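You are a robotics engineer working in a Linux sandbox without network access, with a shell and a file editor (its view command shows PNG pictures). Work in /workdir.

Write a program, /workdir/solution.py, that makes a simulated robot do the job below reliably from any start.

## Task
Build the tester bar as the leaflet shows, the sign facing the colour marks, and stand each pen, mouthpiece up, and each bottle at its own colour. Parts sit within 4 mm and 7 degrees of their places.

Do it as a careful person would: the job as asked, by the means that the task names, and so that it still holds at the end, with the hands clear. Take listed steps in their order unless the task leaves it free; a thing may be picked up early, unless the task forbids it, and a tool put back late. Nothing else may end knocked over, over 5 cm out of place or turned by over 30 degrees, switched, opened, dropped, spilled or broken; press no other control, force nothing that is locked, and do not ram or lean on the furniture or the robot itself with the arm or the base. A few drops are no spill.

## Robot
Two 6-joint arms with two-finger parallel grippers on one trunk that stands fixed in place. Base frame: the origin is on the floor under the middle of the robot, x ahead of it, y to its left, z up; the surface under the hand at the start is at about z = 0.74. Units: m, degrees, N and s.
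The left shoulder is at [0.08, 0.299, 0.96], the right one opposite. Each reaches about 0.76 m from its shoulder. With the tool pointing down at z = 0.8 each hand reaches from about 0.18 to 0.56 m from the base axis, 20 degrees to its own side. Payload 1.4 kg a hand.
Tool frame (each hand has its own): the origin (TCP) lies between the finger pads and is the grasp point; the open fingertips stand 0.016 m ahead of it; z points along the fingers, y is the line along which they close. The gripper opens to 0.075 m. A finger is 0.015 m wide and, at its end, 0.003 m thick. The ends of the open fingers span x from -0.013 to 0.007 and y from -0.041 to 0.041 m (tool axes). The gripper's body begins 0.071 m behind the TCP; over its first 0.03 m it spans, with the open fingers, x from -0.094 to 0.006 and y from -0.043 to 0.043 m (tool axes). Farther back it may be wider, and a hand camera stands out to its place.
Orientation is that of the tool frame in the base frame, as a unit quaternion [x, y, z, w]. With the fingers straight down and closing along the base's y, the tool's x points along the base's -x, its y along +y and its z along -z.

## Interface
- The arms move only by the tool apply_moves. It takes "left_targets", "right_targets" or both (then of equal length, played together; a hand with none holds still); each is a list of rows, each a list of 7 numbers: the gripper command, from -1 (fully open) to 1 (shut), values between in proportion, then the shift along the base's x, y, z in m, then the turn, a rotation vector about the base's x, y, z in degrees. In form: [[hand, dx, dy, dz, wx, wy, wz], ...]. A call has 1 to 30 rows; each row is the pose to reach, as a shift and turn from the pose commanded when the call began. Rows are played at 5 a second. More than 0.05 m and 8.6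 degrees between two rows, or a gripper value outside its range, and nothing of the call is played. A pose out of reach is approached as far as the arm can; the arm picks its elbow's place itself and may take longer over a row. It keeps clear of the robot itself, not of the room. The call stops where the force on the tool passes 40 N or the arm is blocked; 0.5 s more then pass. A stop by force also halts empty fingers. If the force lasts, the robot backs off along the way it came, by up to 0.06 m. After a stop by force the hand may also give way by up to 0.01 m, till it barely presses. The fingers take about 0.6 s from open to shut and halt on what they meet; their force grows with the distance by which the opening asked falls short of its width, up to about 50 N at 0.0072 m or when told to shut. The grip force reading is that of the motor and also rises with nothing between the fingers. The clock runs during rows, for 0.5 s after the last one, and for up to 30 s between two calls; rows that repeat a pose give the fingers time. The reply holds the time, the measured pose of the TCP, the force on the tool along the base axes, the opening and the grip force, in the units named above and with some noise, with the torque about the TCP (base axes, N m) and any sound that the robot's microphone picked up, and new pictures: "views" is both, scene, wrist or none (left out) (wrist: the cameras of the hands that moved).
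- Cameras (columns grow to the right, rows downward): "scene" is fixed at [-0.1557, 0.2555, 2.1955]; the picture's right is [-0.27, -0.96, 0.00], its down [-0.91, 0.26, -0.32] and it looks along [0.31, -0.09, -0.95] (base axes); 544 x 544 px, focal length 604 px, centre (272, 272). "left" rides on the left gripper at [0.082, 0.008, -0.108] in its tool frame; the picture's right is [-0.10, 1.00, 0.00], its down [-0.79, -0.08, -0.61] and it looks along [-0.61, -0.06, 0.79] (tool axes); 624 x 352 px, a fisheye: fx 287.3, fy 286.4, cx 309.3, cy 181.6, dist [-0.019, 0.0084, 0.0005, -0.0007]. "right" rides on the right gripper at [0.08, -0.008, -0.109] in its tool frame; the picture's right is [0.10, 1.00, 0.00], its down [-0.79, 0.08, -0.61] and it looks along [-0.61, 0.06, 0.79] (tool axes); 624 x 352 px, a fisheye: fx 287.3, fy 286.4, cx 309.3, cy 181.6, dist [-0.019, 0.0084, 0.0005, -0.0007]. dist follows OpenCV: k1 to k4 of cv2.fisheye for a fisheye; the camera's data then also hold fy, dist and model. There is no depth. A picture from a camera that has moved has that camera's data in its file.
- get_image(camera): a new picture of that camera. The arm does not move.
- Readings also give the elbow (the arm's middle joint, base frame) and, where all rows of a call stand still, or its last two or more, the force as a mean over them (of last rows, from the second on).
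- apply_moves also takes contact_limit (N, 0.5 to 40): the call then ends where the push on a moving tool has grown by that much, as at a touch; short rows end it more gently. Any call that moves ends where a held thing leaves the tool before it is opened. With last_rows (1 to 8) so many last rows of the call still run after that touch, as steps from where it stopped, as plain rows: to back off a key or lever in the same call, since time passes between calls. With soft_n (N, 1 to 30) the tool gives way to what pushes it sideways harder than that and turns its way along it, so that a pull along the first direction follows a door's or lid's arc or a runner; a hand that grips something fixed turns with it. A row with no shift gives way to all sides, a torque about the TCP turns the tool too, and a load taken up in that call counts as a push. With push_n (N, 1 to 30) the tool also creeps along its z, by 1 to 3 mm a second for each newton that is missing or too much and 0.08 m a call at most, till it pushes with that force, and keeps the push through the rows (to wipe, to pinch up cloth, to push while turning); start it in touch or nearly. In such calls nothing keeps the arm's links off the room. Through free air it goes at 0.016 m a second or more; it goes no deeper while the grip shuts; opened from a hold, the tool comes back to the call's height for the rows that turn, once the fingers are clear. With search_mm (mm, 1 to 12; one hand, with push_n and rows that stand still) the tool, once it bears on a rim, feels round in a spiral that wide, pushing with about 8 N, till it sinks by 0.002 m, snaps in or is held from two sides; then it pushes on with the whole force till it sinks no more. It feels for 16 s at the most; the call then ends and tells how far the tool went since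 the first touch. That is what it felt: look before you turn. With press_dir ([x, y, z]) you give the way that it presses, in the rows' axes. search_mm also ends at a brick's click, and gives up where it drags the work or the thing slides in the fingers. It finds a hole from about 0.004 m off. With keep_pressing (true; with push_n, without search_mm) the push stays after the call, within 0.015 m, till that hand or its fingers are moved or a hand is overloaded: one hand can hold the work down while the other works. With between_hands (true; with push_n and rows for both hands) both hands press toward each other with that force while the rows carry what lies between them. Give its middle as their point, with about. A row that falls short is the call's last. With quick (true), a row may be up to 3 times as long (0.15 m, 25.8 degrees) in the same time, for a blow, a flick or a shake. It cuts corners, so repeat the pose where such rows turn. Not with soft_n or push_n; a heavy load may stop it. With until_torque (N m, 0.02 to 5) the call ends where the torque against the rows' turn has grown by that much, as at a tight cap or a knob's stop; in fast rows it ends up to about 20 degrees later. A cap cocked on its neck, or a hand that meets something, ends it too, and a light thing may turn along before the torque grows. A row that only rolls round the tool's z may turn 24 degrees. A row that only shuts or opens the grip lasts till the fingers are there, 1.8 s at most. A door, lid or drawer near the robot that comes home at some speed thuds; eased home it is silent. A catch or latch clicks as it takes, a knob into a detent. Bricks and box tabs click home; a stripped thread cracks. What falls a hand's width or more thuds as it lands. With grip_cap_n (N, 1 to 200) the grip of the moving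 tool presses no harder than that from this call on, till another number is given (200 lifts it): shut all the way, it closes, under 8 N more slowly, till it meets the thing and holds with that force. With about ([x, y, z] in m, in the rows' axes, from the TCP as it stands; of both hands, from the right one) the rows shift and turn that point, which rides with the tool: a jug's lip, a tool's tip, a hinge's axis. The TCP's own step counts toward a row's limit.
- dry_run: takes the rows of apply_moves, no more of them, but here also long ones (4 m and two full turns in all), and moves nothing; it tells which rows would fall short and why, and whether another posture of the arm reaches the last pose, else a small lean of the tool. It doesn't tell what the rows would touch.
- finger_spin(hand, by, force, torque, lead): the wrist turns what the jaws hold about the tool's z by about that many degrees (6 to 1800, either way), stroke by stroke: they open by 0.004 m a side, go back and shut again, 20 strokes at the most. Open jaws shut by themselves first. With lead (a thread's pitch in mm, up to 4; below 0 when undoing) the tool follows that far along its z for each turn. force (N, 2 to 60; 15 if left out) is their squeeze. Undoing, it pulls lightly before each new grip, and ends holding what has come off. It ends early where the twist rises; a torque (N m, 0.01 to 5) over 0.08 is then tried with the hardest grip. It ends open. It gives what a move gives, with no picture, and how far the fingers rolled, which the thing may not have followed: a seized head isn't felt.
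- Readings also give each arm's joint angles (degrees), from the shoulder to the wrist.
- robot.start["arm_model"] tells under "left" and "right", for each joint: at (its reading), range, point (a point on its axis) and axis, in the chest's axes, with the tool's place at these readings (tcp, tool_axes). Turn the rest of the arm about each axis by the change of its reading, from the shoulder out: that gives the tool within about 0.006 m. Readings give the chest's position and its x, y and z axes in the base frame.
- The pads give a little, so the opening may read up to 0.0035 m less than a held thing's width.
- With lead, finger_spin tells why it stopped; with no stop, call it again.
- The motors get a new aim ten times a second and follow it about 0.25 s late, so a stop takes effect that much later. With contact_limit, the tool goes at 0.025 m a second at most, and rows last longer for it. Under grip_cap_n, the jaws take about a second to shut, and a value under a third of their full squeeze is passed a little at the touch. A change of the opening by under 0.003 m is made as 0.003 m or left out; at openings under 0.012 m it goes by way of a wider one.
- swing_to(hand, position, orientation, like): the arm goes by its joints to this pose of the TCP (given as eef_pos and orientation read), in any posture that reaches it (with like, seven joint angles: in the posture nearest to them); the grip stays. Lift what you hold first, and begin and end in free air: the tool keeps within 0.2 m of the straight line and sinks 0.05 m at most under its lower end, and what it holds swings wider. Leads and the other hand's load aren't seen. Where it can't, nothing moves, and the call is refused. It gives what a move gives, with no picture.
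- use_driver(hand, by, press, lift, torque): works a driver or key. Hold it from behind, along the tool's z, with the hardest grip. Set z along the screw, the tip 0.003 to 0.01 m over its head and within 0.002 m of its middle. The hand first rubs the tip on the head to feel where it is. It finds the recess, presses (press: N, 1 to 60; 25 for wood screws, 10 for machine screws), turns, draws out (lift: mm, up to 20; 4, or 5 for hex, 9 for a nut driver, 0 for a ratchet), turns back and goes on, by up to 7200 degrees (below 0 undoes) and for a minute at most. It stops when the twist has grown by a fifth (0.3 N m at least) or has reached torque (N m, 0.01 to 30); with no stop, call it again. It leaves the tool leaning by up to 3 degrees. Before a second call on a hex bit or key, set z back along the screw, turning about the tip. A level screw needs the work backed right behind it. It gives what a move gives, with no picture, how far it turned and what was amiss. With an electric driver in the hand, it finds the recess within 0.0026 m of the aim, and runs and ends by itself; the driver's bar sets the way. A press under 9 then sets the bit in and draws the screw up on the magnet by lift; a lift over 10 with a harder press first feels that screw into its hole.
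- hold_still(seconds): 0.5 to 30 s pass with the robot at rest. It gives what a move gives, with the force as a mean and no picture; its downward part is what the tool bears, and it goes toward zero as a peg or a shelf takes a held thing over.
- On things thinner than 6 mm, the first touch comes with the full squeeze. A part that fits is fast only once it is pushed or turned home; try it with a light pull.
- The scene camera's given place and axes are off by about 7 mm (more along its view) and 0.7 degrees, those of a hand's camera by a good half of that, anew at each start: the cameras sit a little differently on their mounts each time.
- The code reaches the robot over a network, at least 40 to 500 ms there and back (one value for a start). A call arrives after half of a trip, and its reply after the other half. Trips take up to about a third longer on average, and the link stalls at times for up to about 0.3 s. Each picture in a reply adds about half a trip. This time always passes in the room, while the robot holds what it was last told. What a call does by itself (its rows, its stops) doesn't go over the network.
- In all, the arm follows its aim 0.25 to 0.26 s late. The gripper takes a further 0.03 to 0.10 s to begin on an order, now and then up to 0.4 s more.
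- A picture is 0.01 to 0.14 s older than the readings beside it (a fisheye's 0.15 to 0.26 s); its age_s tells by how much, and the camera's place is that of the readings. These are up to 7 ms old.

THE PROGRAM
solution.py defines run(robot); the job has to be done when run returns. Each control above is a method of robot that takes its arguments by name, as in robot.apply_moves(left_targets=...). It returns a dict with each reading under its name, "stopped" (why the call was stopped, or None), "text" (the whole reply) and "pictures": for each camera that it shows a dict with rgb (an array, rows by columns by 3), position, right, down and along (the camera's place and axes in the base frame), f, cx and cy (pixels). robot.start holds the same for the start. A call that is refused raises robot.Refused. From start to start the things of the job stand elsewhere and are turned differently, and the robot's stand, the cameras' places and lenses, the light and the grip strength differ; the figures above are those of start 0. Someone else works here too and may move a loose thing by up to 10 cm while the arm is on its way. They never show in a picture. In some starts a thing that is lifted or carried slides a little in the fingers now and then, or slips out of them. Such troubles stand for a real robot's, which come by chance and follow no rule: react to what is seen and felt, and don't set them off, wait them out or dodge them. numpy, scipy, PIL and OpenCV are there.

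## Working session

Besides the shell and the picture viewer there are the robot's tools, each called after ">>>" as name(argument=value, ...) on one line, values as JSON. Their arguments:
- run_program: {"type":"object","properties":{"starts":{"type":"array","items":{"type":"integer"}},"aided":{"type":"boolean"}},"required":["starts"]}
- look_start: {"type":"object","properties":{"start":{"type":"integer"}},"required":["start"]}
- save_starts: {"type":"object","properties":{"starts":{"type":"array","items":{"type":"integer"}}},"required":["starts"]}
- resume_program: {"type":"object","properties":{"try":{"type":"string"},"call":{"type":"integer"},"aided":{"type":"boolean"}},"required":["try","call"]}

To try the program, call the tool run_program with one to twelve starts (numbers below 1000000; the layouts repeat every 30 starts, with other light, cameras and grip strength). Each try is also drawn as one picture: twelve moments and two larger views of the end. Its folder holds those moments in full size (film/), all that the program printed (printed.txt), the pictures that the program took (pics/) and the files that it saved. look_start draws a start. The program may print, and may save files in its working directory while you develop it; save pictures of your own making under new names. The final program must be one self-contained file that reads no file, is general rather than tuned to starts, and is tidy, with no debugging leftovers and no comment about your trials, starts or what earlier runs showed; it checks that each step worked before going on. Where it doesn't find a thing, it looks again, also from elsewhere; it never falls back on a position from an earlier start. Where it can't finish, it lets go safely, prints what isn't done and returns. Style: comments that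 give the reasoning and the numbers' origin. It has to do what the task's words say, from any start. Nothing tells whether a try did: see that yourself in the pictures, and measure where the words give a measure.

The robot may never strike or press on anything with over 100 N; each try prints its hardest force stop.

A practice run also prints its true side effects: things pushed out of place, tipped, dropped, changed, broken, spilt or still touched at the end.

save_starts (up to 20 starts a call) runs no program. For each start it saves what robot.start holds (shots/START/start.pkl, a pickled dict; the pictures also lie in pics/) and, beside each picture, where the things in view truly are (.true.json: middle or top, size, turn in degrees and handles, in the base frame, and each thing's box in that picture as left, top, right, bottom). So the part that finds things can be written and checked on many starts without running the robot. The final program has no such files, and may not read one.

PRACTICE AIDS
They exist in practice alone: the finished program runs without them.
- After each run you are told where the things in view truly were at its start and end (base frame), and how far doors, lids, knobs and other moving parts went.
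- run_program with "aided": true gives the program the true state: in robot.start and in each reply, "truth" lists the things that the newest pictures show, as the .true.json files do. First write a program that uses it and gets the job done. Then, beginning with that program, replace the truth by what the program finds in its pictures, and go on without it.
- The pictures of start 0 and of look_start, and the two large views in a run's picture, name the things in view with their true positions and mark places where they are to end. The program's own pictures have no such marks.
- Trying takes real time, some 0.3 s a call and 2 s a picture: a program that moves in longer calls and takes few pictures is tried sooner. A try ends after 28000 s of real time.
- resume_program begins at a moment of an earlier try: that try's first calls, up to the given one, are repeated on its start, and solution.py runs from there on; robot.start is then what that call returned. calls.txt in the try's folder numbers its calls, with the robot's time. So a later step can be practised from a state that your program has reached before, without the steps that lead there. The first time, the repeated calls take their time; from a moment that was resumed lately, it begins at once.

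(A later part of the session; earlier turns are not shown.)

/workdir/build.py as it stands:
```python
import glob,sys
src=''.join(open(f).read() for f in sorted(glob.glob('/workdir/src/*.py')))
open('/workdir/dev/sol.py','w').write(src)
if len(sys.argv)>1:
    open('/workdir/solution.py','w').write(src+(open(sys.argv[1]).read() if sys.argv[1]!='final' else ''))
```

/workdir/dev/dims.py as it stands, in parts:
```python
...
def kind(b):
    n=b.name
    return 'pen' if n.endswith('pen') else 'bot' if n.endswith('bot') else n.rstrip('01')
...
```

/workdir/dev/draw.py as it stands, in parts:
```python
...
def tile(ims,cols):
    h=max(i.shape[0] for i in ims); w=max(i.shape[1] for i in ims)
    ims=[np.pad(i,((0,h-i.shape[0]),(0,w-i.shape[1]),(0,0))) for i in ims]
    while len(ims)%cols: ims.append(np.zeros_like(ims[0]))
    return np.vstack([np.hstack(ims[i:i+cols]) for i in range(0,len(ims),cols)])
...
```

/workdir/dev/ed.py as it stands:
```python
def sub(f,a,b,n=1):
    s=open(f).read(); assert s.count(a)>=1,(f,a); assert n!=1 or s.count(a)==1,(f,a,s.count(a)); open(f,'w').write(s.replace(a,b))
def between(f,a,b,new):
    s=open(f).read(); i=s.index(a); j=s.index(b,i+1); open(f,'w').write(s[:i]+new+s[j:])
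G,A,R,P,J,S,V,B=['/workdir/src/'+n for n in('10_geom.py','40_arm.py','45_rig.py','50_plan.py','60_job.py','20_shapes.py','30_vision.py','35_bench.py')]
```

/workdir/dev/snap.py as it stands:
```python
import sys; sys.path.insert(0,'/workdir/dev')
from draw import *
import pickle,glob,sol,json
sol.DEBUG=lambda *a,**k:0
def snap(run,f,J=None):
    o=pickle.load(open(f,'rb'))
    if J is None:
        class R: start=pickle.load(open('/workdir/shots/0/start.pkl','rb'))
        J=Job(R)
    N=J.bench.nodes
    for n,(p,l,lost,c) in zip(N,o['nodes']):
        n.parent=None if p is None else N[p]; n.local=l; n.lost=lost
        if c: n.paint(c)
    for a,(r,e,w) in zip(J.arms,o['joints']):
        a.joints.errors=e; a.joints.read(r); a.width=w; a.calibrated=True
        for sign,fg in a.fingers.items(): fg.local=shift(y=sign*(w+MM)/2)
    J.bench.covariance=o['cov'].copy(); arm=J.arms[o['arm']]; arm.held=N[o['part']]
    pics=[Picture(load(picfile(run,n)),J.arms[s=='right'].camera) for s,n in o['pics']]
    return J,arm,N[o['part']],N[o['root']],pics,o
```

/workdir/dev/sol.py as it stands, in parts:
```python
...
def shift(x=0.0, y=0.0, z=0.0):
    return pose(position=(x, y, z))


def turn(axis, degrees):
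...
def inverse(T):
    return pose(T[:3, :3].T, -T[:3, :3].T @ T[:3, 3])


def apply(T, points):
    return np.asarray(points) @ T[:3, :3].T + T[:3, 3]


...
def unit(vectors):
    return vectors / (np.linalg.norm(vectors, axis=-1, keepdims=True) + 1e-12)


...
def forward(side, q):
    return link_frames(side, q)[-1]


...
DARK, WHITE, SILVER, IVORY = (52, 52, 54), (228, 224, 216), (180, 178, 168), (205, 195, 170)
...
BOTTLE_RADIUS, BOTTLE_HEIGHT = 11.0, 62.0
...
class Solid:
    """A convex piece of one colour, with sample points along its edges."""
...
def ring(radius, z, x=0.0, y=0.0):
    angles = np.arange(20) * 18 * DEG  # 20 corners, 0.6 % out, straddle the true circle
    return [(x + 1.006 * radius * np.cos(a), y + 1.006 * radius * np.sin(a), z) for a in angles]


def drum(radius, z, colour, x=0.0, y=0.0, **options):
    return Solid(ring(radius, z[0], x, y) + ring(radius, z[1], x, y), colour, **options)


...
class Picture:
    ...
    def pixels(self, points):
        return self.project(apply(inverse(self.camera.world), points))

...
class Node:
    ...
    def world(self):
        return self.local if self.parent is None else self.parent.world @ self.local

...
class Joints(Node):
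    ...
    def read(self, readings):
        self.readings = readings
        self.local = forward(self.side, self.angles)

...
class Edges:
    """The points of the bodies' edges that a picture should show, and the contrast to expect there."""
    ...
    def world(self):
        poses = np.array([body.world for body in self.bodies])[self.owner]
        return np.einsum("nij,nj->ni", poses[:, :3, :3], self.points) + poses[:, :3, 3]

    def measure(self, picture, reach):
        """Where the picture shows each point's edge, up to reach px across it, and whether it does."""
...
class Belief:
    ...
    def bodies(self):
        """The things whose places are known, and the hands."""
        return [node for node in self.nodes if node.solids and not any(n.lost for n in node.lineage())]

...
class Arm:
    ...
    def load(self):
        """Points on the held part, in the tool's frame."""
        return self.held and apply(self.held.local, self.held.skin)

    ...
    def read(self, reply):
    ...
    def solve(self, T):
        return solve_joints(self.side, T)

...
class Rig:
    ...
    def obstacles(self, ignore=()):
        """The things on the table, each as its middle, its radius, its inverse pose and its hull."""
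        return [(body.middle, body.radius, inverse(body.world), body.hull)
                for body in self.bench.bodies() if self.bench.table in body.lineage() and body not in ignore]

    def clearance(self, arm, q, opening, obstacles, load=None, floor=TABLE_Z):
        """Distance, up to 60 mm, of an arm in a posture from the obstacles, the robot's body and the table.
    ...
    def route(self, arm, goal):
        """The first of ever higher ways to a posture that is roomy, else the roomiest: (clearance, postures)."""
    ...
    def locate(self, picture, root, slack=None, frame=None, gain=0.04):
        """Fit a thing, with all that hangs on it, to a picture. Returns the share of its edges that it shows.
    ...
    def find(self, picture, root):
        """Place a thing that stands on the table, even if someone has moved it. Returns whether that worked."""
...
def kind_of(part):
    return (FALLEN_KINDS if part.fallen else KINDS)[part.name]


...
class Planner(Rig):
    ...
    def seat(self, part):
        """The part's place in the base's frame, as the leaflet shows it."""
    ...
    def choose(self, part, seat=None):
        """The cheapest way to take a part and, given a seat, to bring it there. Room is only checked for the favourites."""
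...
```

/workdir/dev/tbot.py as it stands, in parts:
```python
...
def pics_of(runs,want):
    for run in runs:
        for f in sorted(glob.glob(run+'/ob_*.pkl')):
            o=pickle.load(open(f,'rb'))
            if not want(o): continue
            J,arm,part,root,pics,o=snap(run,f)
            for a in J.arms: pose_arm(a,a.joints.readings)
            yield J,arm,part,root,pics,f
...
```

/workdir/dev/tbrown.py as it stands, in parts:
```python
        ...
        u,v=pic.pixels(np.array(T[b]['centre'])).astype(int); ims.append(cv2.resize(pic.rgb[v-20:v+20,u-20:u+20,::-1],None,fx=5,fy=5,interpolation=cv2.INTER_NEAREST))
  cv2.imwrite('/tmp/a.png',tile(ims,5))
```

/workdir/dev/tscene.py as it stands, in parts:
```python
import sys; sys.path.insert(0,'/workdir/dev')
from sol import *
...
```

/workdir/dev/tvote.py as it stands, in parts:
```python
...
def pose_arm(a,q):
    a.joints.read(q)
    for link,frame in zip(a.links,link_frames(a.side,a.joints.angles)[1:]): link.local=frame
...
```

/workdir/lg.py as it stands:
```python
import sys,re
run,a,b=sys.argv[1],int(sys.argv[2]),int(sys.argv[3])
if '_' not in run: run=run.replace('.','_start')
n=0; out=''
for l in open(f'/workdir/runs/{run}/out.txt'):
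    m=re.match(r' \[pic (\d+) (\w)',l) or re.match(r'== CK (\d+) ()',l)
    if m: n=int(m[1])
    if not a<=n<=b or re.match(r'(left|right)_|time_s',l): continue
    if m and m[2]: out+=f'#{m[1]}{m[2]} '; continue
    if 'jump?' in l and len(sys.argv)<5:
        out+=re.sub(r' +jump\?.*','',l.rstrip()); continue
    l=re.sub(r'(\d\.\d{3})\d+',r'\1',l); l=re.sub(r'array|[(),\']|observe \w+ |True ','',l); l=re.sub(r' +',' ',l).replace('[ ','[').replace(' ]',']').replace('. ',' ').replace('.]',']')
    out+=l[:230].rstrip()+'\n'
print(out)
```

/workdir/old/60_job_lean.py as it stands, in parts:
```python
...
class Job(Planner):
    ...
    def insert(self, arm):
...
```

```bash
cd /workdir; cat > /tmp/t1.py <<'E'
import sys; sys.path.insert(0,'/workdir/dev')
from tbot import *
ims=[]; offs=collections.defaultdict(list)
for run in ['/workdir/runs/019_start%d'%s for s in (14,17,26,27,28,31)]:
    fs=sorted(glob.glob(run+'/ob_*.pkl'))
    J,arm,part,root,pics,o=snap(run,fs[-1])
    for a in J.arms: pose_arm(a,a.joints.readings)
    B=J.bench
    for p in pics:
        J.find(p,root)
        for b in B.bottles:
            if b is part: continue
            e=Edges(p,B.bodies(),[b])
            if len(e.owner)<40: continue
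            c=p.pixels(b.middle).round().astype(int); d=np.linalg.norm(b.middle-p.camera.world[:3,3])
            if d<.22 and 45<c[0]<570 and 50<c[1]<300 and len(ims)<8:
                S=7; raw=cv2.resize(p.rgb[...,::-1],None,fx=S,fy=S,interpolation=cv2.INTER_CUBIC); im=raw.copy()
                t,f=e.measure(p,1.5); px=p.pixels(e.world()); ok=f&(abs(((t-px)*e.across).sum(1))<1)
                for q,k in zip(px,ok): cv2.circle(im,tuple(((q+.5)*S-.5).round().astype(int).tolist()),3,(255,255,0) if k else (255,0,255),-1)
                ims.append(im[(c[1]-45)*S:(c[1]+45)*S,(c[0]-30)*S:(c[0]+30)*S][::-1,::-1])
cv2.imwrite('/tmp/a.png',tile(ims,4))
E
OMP_NUM_THREADS=1 python3 /tmp/t1.py
```

```text
(no output)
```

View /tmp/a.png

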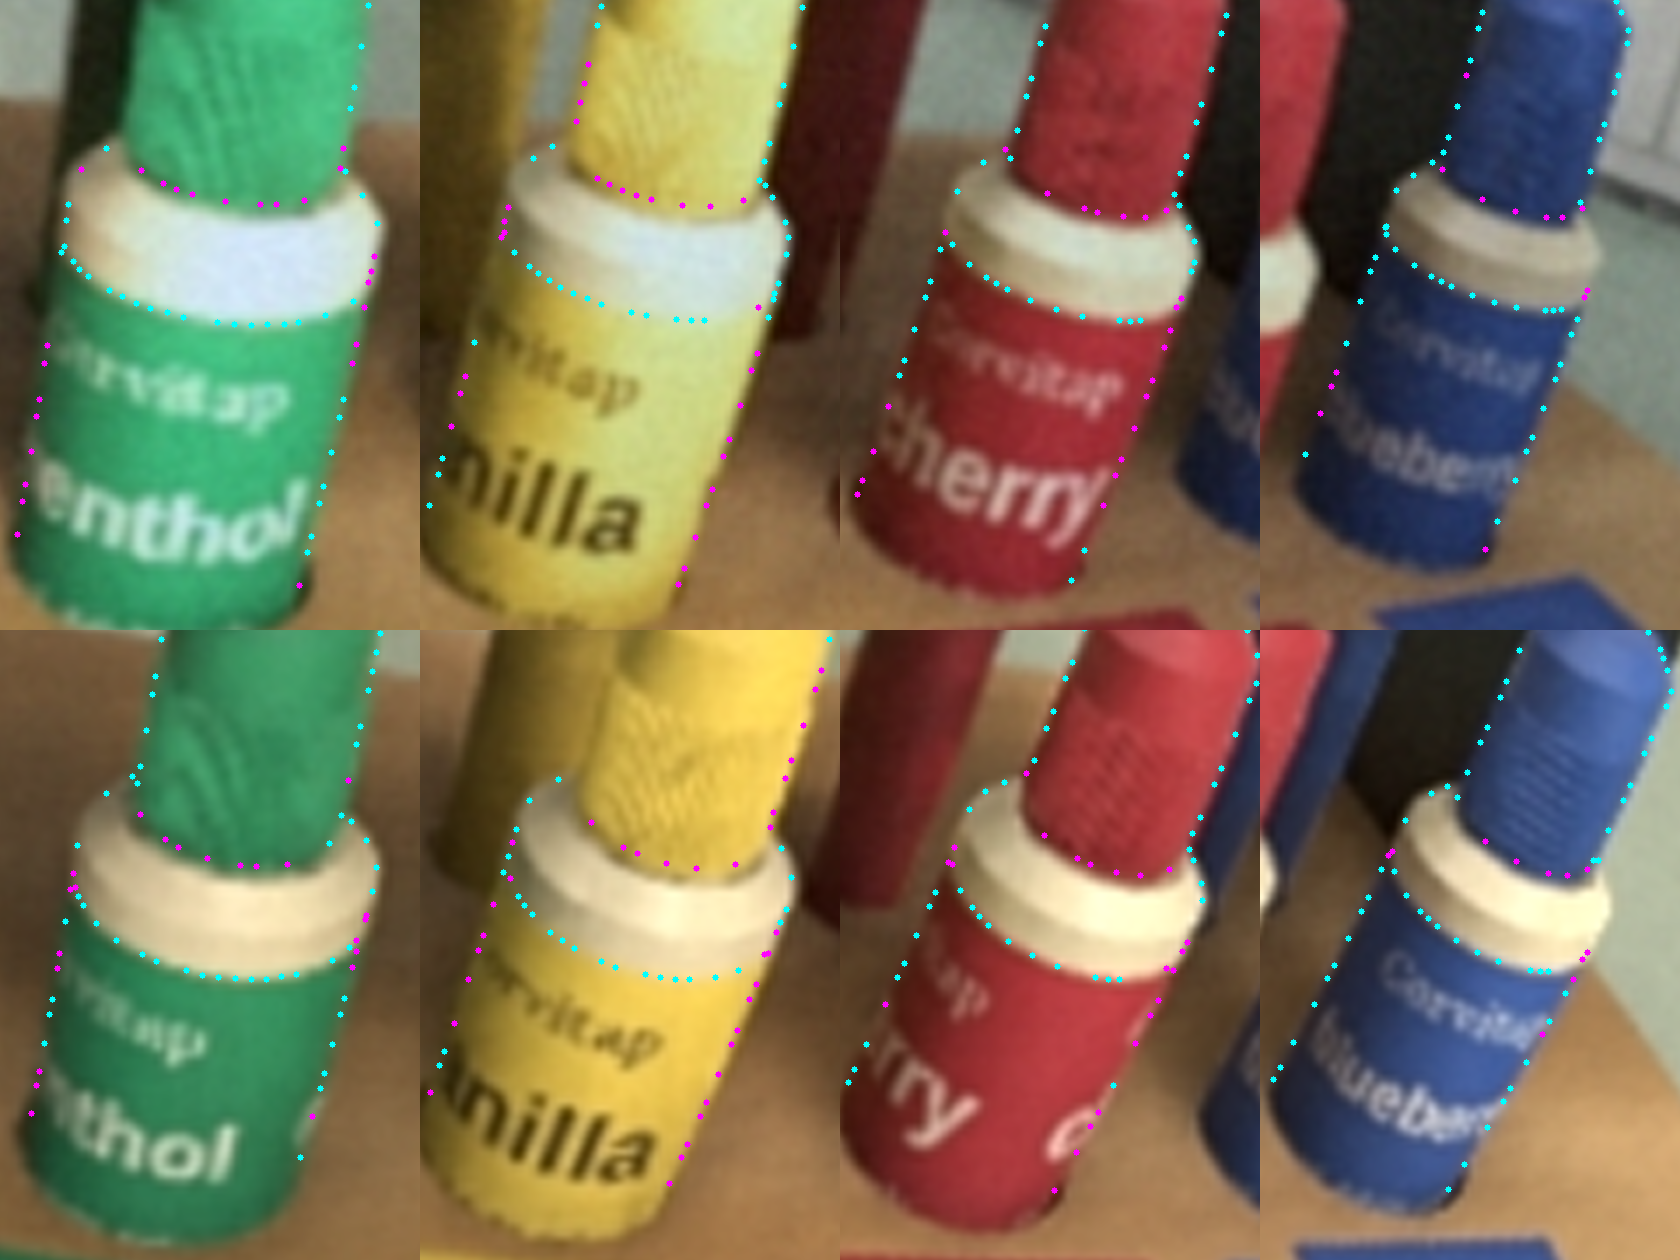

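```bash
cd /workdir; cat > /tmp/t1.py <<'E'
import sys; sys.path.insert(0,'/workdir/dev')
from tbot import *
offs=collections.defaultdict(list); SH=collections.defaultdict(list)
Z=(.5,3.5,36,39.5,43,42,59,61.5)
for run in ['/workdir/runs/019_start%d'%s for s in (14,16,17,23,24,26,27,28,29,30,31)]:
  fs=sorted(glob.glob(run+'/ob_*.pkl'))
  for f in (fs[-1],fs[-6]):
    J,arm,part,root,pics,o=snap(run,f)
    for a in J.arms: pose_arm(a,a.joints.readings)
    B=J.bench
    for p in pics:
        J.find(p,root)
        for b in B.bottles:
            if b is not part and b.parent is not root: continue
            if b is part: J.locate(p,b)
            e=Edges(p,B.bodies(),[b])
            if len(e.owner)<30: continue
            t,fo=e.measure(p,1.5); W=e.world(); px=p.pixels(W); ok=fo&(abs(((t-px)*e.across).sum(1))<1); SH[b.colour,b is part].append(ok@e.worth/e.worth.sum())
            t,fo=e.measure(p,3); m=((t-px)*e.across).sum(1)
            up=((p.pixels(W+MM*b.world[:3,2])-px)*e.across).sum(1); rad=unit(e.points*(1,1,0))@b.world[:3,:3].T
            ou=((p.pixels(W+MM*rad)-px)*e.across).sum(1)
            for z,mm,u,o_,ff in zip(e.points[:,2]*1000,m,up,ou,fo):
                key=min(Z,key=lambda h:abs(h-z))
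                if not ff: continue
                if abs(key-z)<.01:
                    if abs(u)>.7: offs[key,b is part].append(mm/u)
                elif abs(o_)>.7: offs[('body' if z<36 else 'ivory' if z<39.5 else 'sh' if z<42 else 'cap1' if z<52 else 'cap2'),b is part].append(mm/o_)
for k,v in sorted(offs.items(),key=str): print(k,np.percentile(v,[25,50,75]).round(2),len(v))
for k,v in sorted(SH.items()): print(k,np.percentile(v,[0,10,50]).round(2),len(v))
E
OMP_NUM_THREADS=1 python3 /tmp/t1.py
```

```text
('body', False) [-0.07  0.09  0.33] 1133
('body', True) [-0.09  0.12  0.32] 496
('cap1', False) [0.12 0.22 0.32] 469
('cap1', True) [0.08 0.22 0.42] 121
('cap2', False) [-0.08  0.08  0.31] 648
('cap2', True) [-0.38 -0.13  0.22] 22
('ivory', False) [-0.01  0.09  0.25] 153
('ivory', True) [0.05 0.2  0.3 ] 41
('sh', False) [0.08 0.2  0.41] 155
('sh', True) [-0.37  0.12  0.39] 44
(0.5, True) [-0.23 -0.13 -0.01] 52
(3.5, True) [0.08 0.13 0.21] 172
(36, False) [-0.12 -0.04  0.02] 1272
(36, True) [-0.14 -0.04  0.02] 469
(39.5, False) [0.19 0.41 0.66] 79
(39.5, True) [0.17 0.55 0.69] 10
(43, False) [-1.36 -1.08 -0.88] 482
(43, True) [-1.32 -1.13 -0.94] 176
(59, False) [-0.23  0.06  0.55] 45
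(59, True) [-2.13 -2.13 -2.13] 1
(61.5, False) [0.07 0.26 0.47] 181
(61.5, True) [-0.92  0.29  0.45] 38
('blue', False) [0.72 0.8  0.85] 24
('brown', True) [0.59 0.6  0.65] 11
('green', False) [0.64 0.65 0.76] 12
('green', True) [0.65 0.69 0.8 ] 20
('red', False) [0.69 0.7  0.76] 24
('yellow', False) [0.37 0.51 0.68] 24
```

```bash
cd /workdir; cat > /tmp/e1.py <<'E'
import sys; sys.path.insert(0,'dev')
from ed import *
between(S,'    radius = BOTTLE_RADIUS - 0.2','def block_shape','''    radius = BOTTLE_RADIUS - 0.1  # round things darken toward their outline and so look a little thinner
    return [drum(radius, (0.4, 3.6), IVORY), drum(radius, (3.6, 36), colour, role=0),
            Solid(ring(radius, 36) + ring(radius, 39.8) + ring(7.9, 42.1), IVORY),
            Solid(ring(7.6, 42.1) + ring(7.3, BOTTLE_HEIGHT - 3) + ring(5, BOTTLE_HEIGHT - 0.3), colour, role=0)]


''')
E
python3 /tmp/e1.py; python3 build.py; sed -i 's/^Z=.*/Z=(.4,3.6,36,39.8,42.1,59,61.7)/' /tmp/t1.py;  OMP_NUM_THREADS=1 python3 /tmp/t1.py
```

```text
('body', False) [-0.16 -0.01  0.18] 1100
('body', True) [-0.23  0.03  0.23] 505
('cap1', False) [-0.03  0.06  0.15] 473
('cap1', True) [-0.07  0.05  0.21] 145
('cap2', False) [-0.13 -0.01  0.16] 646
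('cap2', True) [-0.36  0.04  0.41] 20
('ivory', False) [-0.08  0.01  0.14] 174
('ivory', True) [-0.06  0.1   0.23] 49
('sh', False) [-0.22  0.05  0.32] 86
('sh', True) [-0.33  0.03  0.53] 44
(0.4, True) [-0.09  0.01  0.17] 56
(3.6, True) [0.05 0.08 0.16] 197
(36, False) [-0.08 -0.02  0.03] 1527
(36, True) [-0.09 -0.01  0.05] 514
(39.8, False) [-0.23 -0.07  0.11] 215
(39.8, True) [-0.18  0.02  0.17] 44
(42.1, False) [-0.28 -0.04  0.1 ] 468
(42.1, True) [-0.25 -0.13  0.04] 158
(59, False) [-0.27  0.08  0.28] 54
(61.7, False) [0.01 0.16 0.32] 358
(61.7, True) [-0.22  0.13  0.28] 114
('blue', False) [0.81 0.88 0.93] 24
('brown', True) [0.71 0.73 0.75] 11
('green', False) [0.76 0.78 0.89] 12
('green', True) [0.74 0.77 0.86] 20
('red', False) [0.6  0.79 0.83] 24
('yellow', False) [0.43 0.7  0.82] 24
```

```bash
cd /workdir; python3 lg.py 019.24 195 222 x; python3 lg.py 019.30 455 490 x; grep -h "SHORT" runs/019*/out.txt runs/018*/out.txt | cut -c1-140 | awk '{$1=$2=$3=$4=$5=$6=""; print}' | sort | uniq -c; python3 - <<'E'
import pickle
d=pickle.load(open('/workdir/shots/0/start.pkl','rb'))
for s in ('left','right'): print([(j['at'],j['range']) for j in d['arm_model'][s]['joints']] if 'joints' in d['arm_model'][s] else d['arm_model'][s])
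E
```

```text
#196r placed 0.97 [-0.5 0.1 0.1] [-0.1 -0] 0.0 T [-1 1 0] 0
== CK 196 next red pen cpu 128
plan red pen 0.662 right 4 29 0
#198r approach 0.9 0.000 0.127
#200r approach 0.92 0.000 0.132
width 0.012
#207l #208r obs base 0.89 [0.93 0.88] [3.9 -0.7 82.7] [0.1 0.3] -0.9 T [4 0 83] 0
something holds the right hand back
== CK 213 next red pen cpu 134
plan red pen 0.012 right 4 0 0
#217l #218r obs base 0.88 [0.84 0.84] [-1.7 -3.8 81.7] [0.1 0.9] 0.1 T [-2 -2 82] 1

#456l approach 0.82 0.004 0.010
#458l approach 0.68 0.003 0.019
width 0.013
#465r #466l obs base 0.89 jump? yellow bottle 0.34 0.48 [0 1 0 3 0 0]
 jump? yellow bottle 0.67 0.71 [0 2 0 1 0 0]
 [0.48 0.67] jump? yellow bottle 0.7 0.69 [0 1 -1 0 0 0]
 jump? yellow bottle 0.71 0.67 [0 1 0 0 0 0]
 [0.7 0.71] [-0.7 25.8 64.5] [0.6 -8.6] 0.2 T [-1 24 64] 7
something holds the left hand back
== CK 470 next yellow bottle cpu 223
plan yellow bottle 1.324 left 1 0 0
#474r #475l obs base 0.90 jump? yellow bottle 0.74 0.78 [0 0 0 0 0 0]
 [0.82 0.74] [2.9 -50.7 23.6] [0.1 3.2] 1.6 T [3 -47 24] 5
the base has moved
== CK 476 next yellow bottle cpu 227
slide 8 [0.439 0.182] -57 0
no hand can get a hold of the base
== CK 477 next yellow bottle cpu 230
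plan yellow bottle 1.351 left 1 0 0
#481r #482l obs base 0.93 jump? yellow bottle 0.81 0.85 [0 0 0 -1 0 0]
 jump? yellow bottle 0.67 0.69 [0 0 -1 -1 0 0]
 [0.81 0.67] [0.5 -13.4 26.7] [-0 2.3] 0.4 T [1 -10 27] 4
#487r #488l obs base 0.94 jump? yellow bottle 0.73 0.73 [0 0 0 -1 0 0]
 jump? yellow bottle 0.66 0.68 [0 0 0 -1 0 0]
 [0.73 0.66] [1.1 -0.4 14.3] [-0.1 0.1] -0.1 T [1 1 15] 2
 creep 10 [[-0.0 1.0 -4.1]]
 push [[1.0 0.2 -0.6]]

      2       (row 13: joint 4 at its end (1 is at the shoulder); short by 0.01 m and 2.0 degrees)
      1       (row 13: joint 4 at its end (1 is at the shoulder); short by 0.01 m and 3.0 degrees)
      1       (row 3: joint 4 at its end (1 is at the shoulder); short by 0.02 m and 5.0 degrees)
      1       (row 4: joint 4 at its end (1 is at the shoulder); short by 0.008 m and 2.0 degrees)
      1       (row 4: joint 4 at its end (1 is at the shoulder); short by 0.009 m and 2.0 degrees)
      1       (row 5: joint 4 at its end (1 is at the shoulder); short by 0.009 m and 2.0 degrees)
      1       (row 6: joint 4 at its end (1 is at the shoulder); short by 0.017 m and 4.0 degrees)
      1       joint 4 at its end (1 is at the shoulder); short by 0.004 m and 1.0 degrees)
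      2       joint 4 at its end (1 is at the shoulder); short by 0.005 m and 1.0 degrees)
      1       joint 4 at its end (1 is at the shoulder); short by 0.018 m and 5.0 degrees)
      1       the arm would meet the robot's body; short by 0.003 m and 1.0 degrees)
      2       the arm would meet the robot's body; short by 0.003 m and 2.0 degrees)
      4       the arm would meet the robot's body; short by 0.004 m and 1.0 degrees)
      3       the arm would meet the robot's body; short by 0.004 m and 2.0 degrees)
      1       the arm would meet the robot's body; short by 0.004 m and 3.0 degrees)
      1       the arm would meet the robot's body; short by 0.005 m and 1.0 degrees)
      7       the arm would meet the robot's body; short by 0.005 m and 2.0 degrees)
      2       the arm would meet the robot's body; short by 0.005 m and 3.0 degrees)
     10       the arm would meet the robot's body; short by 0.006 m and 2.0 degrees)
     13       the arm would meet the robot's body; short by 0.006 m and 3.0 degrees)
     17       the arm would meet the robot's body; short by 0.007 m and 2.0 degrees)
      9       the arm would meet the robot's body; short by 0.007 m and 3.0 degrees)
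      1       the arm would meet the robot's body; short by 0.008 m and 0.0 degrees)
     14       the arm would meet the robot's body; short by 0.008 m and 2.0 degrees)
      5       the arm would meet the robot's body; short by 0.008 m and 3.0 degrees)
      3       the arm would meet the robot's body; short by 0.009 m and 0.0 degrees)
      2       the arm would meet the robot's body; short by 0.009 m and 2.0 degrees)
      1       the arm would meet the robot's body; short by 0.009 m and 4.0 degrees)
      7       the arm would meet the robot's body; short by 0.01 m and 0.0 degrees)
      1       the arm would meet the robot's body; short by 0.01 m and 3.0 degrees)
      1       the arm would meet the robot's body; short by 0.01 m and 4.0 degrees)
      1       the arm would meet the robot's body; short by 0.011 m and 3.0 degrees)
      1       the arm would meet the robot's body; short by 0.011 m and 4.0 degrees)
      1       the arm would meet the robot's body; short by 0.015 m and 5.0 degrees)
{'at': [2.63, 5.56, 0.0, 90.55, 85.13, 89.46, 2.56], 'range': [[-148.0, 173.0], [-88.0, 118.0], [0.0, 0.0], [2.0, 175.0], [-88.0, 88.0], [2.0, 178.0], [-118.0, 118.0]], 'point': [[0.06, 0.3, -0.0409], [0.08, 0.2991, 0.0], [0.08, 0.2991, 0.0], [0.1055, 0.2979, 0.2628], [0.3552, 0.2864, 0.2964], [0.3931, 0.2847, 0.2215], [0.3529, 0.2862, 0.1871]], 'axis': [[0.0, 0.0, -1.0], [0.046, 0.9989, 0.0], [0.0, 0.0, 0.0], [0.046, 0.9989, 0.0], [0.046, 0.9989, 0.0], [0.9987, -0.0459, -0.0216], [0.022, 0.0084, 0.9997]], 'slides': [False, False, False, False, False, False, False], 'tcp': [0.306, 0.2852, 0.0571], 'tool_axes': [[-0.9998, 0.0013, 0.022], [0.0011, 1.0, -0.0084], [-0.022, -0.0084, -0.9997]]}
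{'at': [-17.71, 6.95, 0.0, 102.31, 71.2, 90.62, -17.6], 'range': [[-148.0, 173.0], [-88.0, 118.0], [0.0, 0.0], [2.0, 175.0], [-88.0, 88.0], [2.0, 178.0], [-118.0, 118.0]], 'point': [[0.06, -0.3, -0.0409], [0.0791, -0.3061, 0.0], [0.0791, -0.3061, 0.0], [0.1095, -0.3158, 0.2621], [0.3487, -0.3922, 0.2379], [0.3857, -0.404, 0.1636], [0.3477, -0.3923, 0.1286]], 'axis': [[0.0, 0.0, 1.0], [0.3042, 0.9526, 0.0], [0.0, 0.0, 0.0], [0.3042, 0.9526, 0.0], [0.3042, 0.9526, 0.0], [-0.9526, 0.3042, 0.008], [-0.0109, -0.0079, -0.9999]], 'slides': [False, False, False, False, False, False, False], 'tcp': [0.3023, -0.3932, -0.0019], 'tool_axes': [[-0.9999, 0.002, 0.0109], [0.0019, 1.0, -0.008], [-0.0109, -0.0079, -0.9999]]}
```

```bash
cd /workdir; python3 lg.py 019.30 440 456 x | tail -5; sed -n '459,476p' runs/019_start30/calls.txt | cut -c1-200; python3 - <<'E'
import cv2,numpy as np
ims=[]
for f in ['019_start30/o465','019_start30/o466','019_start30/o474','019_start24/o207']:
    im=cv2.imread(f'runs/{f}.jpg'); ims.append(im[:,100:836])
cv2.imwrite('/tmp/a.png',np.vstack([np.hstack(ims[:2]),np.hstack(ims[2:])]))
E
```

```text
#453r placed 0.9 [0.2 -0.6 -0.3] [0.7 -0.6] -0.1 T [0 0 0] 0
== CK 453 next yellow bottle cpu 211
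plan yellow bottle 2.029 left 1 22 0
#456l approach 0.82 0.004 0.010

459 872.0 s apply_moves
460 873.6 s apply_moves
461 876.0 s apply_moves
462 882.5 s apply_moves
463 886.3 s apply_moves
464 891.6 s apply_moves
465 891.6 s get_image
466 891.9 s get_image
467 898.4 s apply_moves
468 902.2 s apply_moves
469 903.5 s apply_moves
470 904.6 s hold_still
471 910.3 s apply_moves
472 913.7 s apply_moves
473 918.9 s apply_moves
474 919.0 s get_image
475 919.2 s get_image
476 922.4 s hold_still
```

View /tmp/a.png

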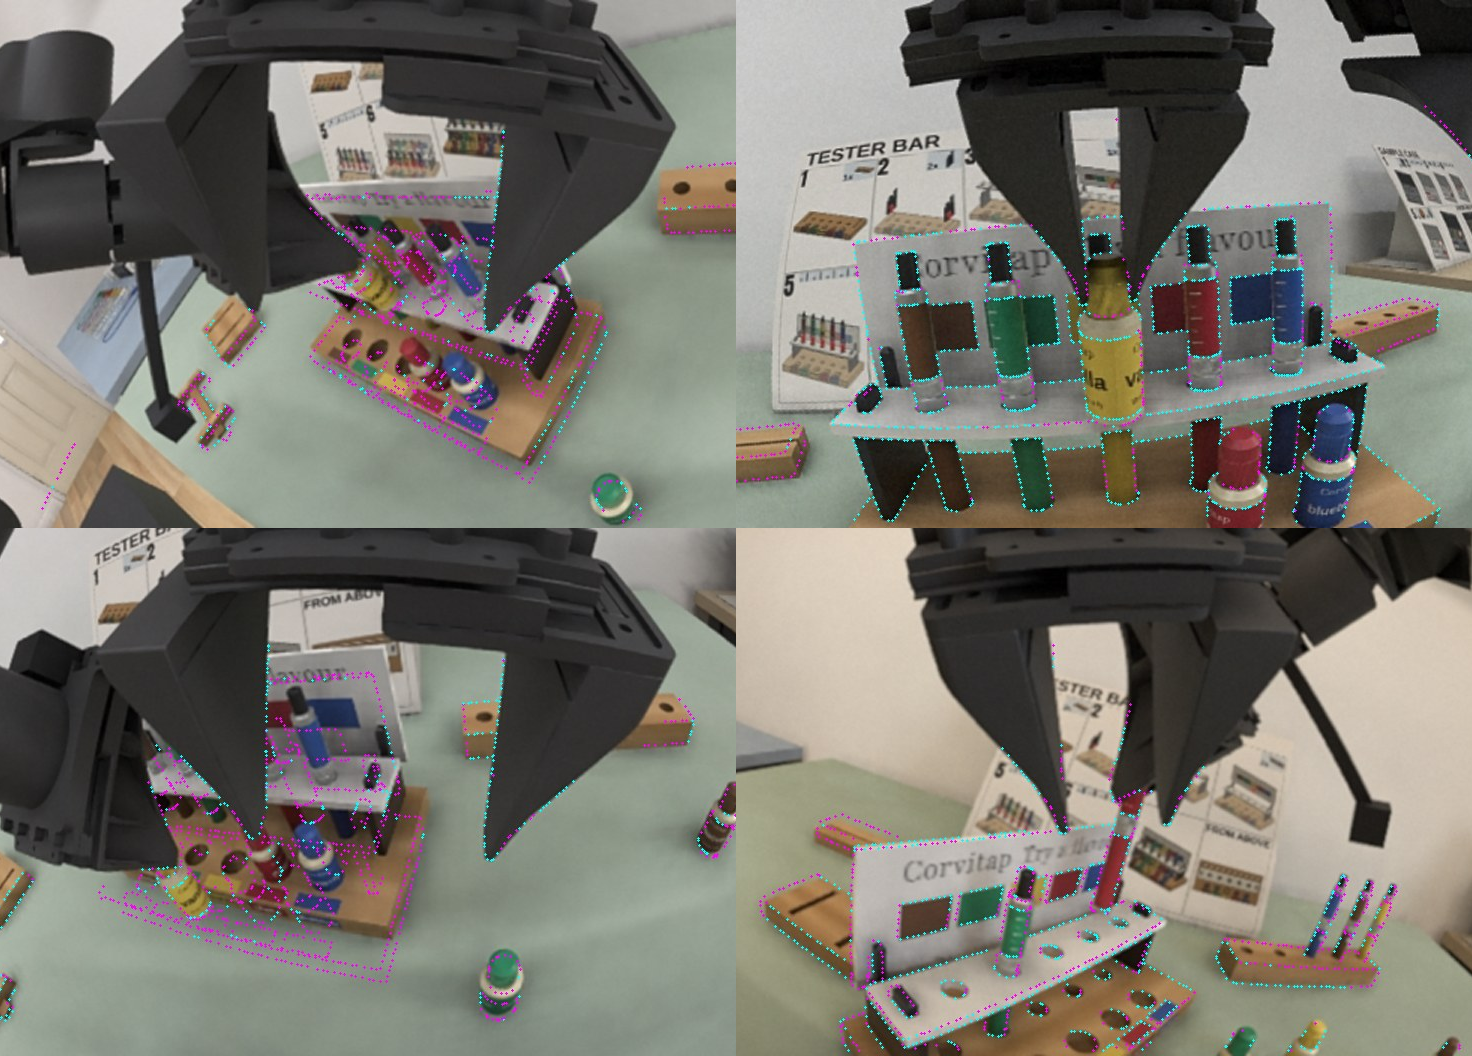

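```bash
cd /workdir; cat > /tmp/t1.py <<'E'
import sys; sys.path.insert(0,'/workdir/dev')
from devrun import *
import devrun
J=pickle.load(open('/workdir/runs/019_start30/ck_453.pkl','rb')); B=J.bench
part=[p for p in J.parts if p not in J.done][0]; plan=J.choose(part,B.base.world@J.seat(part)); arm=plan.arm; kind=kind_of(part); print(plan,part.world[:3,3])
q0=arm.solve(part.world@kind.pick_poses[plan.grasp,plan.pick][3]); arm.joints.read(q0-arm.joints.offsets)
arm.held=part; arm.grip=0; part.parent=arm.joints; part.local=inverse(kind.grasps[plan.grasp]); arm.plan=plan
plan=J.choose(part,B.base.world@J.seat(part))
T=shift(z=kind.gates[0]+.025)@B.base.world@J.seat(part)@turn('z',kind.puts[plan.put])@kind.grasps[plan.grasp]
spare,way=J.route(arm,arm.solve(T)); print(spare,np.array([q0]+way).round(1))
obs=J.obstacles()
for a,b in zip([q0]+way,way):
    for q in np.linspace(a,b,7): 
        P=forward(arm.side,q)@part.local; print((apply(inverse(B.base.world@J.seat(part)),P[:3,3])*1000).round(), round(1000*J.clearance(arm,q,0,obs,arm.load),1))
    print()
J=pickle.load(open('/workdir/runs/019_start30/ck_470.pkl','rb')); B=J.bench; arm=J.arms[0]; part=arm.held
print((apply(inverse(B.base.world@J.seat(part)),part.world[:3,3])*1000).round(),B.base.world[:2,3],arm.sag,arm.aim-arm.joints.readings)
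J=pickle.load(open('/workdir/runs/019_start30/ck_476.pkl','rb')); B=J.bench; arm=J.arms[0]; part=arm.held
print((apply(inverse(B.base.world@J.seat(part)),part.world[:3,3])*1000).round(),B.base.world[:2,3],arm.sag,arm.aim-arm.joints.readings)
J=pickle.load(open('/workdir/runs/019_start24/ck_213.pkl','rb')); B=J.bench; arm=J.arms[1]; part=arm.held
print((apply(inverse(B.base.world@J.seat(part)),part.world[:3,3])*1000).round(),B.base.world[:2,3],arm.sag,arm.aim-arm.joints.readings,arm.joints.readings,arm.joints.offsets)
E
OMP_NUM_THREADS=1 python3 /tmp/t1.py; sed -n '205,216p' runs/019_start24/calls.txt
```

```text
Plan(cost=2.0295973383976995, arm=<sol.Arm object at 0x7fe0eccfd160>, grasp=1, pick=22, put=0) [0.4776 0.0785 0.7388]
-0.0076810817413643685 [[ 19.2  44.3  80.6  45.3  51.  -74.7]
 [ 19.2  40.7  52.   77.5  51.  -74.7]
 [ 10.8 -17.1 125.2  32.7  85.5  -5.4]
 [ 10.8  -3.9 148.2  -3.6  85.5  -5.4]]
[112. 155.  20.] 18.6
[112. 160.  45.] 26.6
[113. 163.  69.] 36.4
[113. 164.  95.] 44.2
[113. 163. 120.] 57.5
[112. 159. 146.] 60.0
[112. 154. 171.] 60.0

[112. 154. 171.] 60.0
[ 84. 132. 182.] 44.9
[ 60. 106. 190.] 50.7
[ 40.  78. 193.] 53.7
[ 23.  50. 190.] 51.7
[ 11.  23. 182.] 44.6
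[  0.  -1. 170.] 38.1

[  0.  -1. 170.] 38.1
[ -1.   5. 146.] 24.6
[ -1.   9. 123.] 16.9
[ -1.  10. 100.] 14.3
[-1.  9. 77.] 13.0
[-1.  6. 56.] 5.4
[ 0. -0. 35.] 11.0

[-4. 61. 66.] [0.4074 0.2214] [-0.2407  0.2919  1.3076  0.5419  0.1919 -0.476 ] [ 0.0389  0.7151  1.2539  1.1655  0.9018 -0.5781]
[  3. -51.  23.] [0.4392 0.2119] [-0.2109  0.0944  1.0276  0.2619  0.0738 -0.3264] [-0.0027  0.437   0.6936 -1.173   0.1023 -0.3175]
[-1.  1. 80.] [0.3973 0.2066] [ 0.1327  0.1336 -0.3097  0.1911  0.0505  0.1188] [ 0.1659  0.9406 -1.4107  0.6528  0.0454  0.1194] [51.6503 53.176  47.1118 33.4259 81.4109 -5.8023] [-0.0362  0.4506 -0.3538  1.2849  2.6278 -0.267 ]
205 424.5 s apply_moves
206 427.9 s apply_moves
207 428.0 s get_image
208 428.2 s get_image
209 431.8 s apply_moves
210 433.1 s apply_moves
211 434.1 s apply_moves
212 435.2 s hold_still
213 436.8 s apply_moves
214 439.7 s apply_moves
215 440.7 s apply_moves
216 443.8 s apply_moves
```

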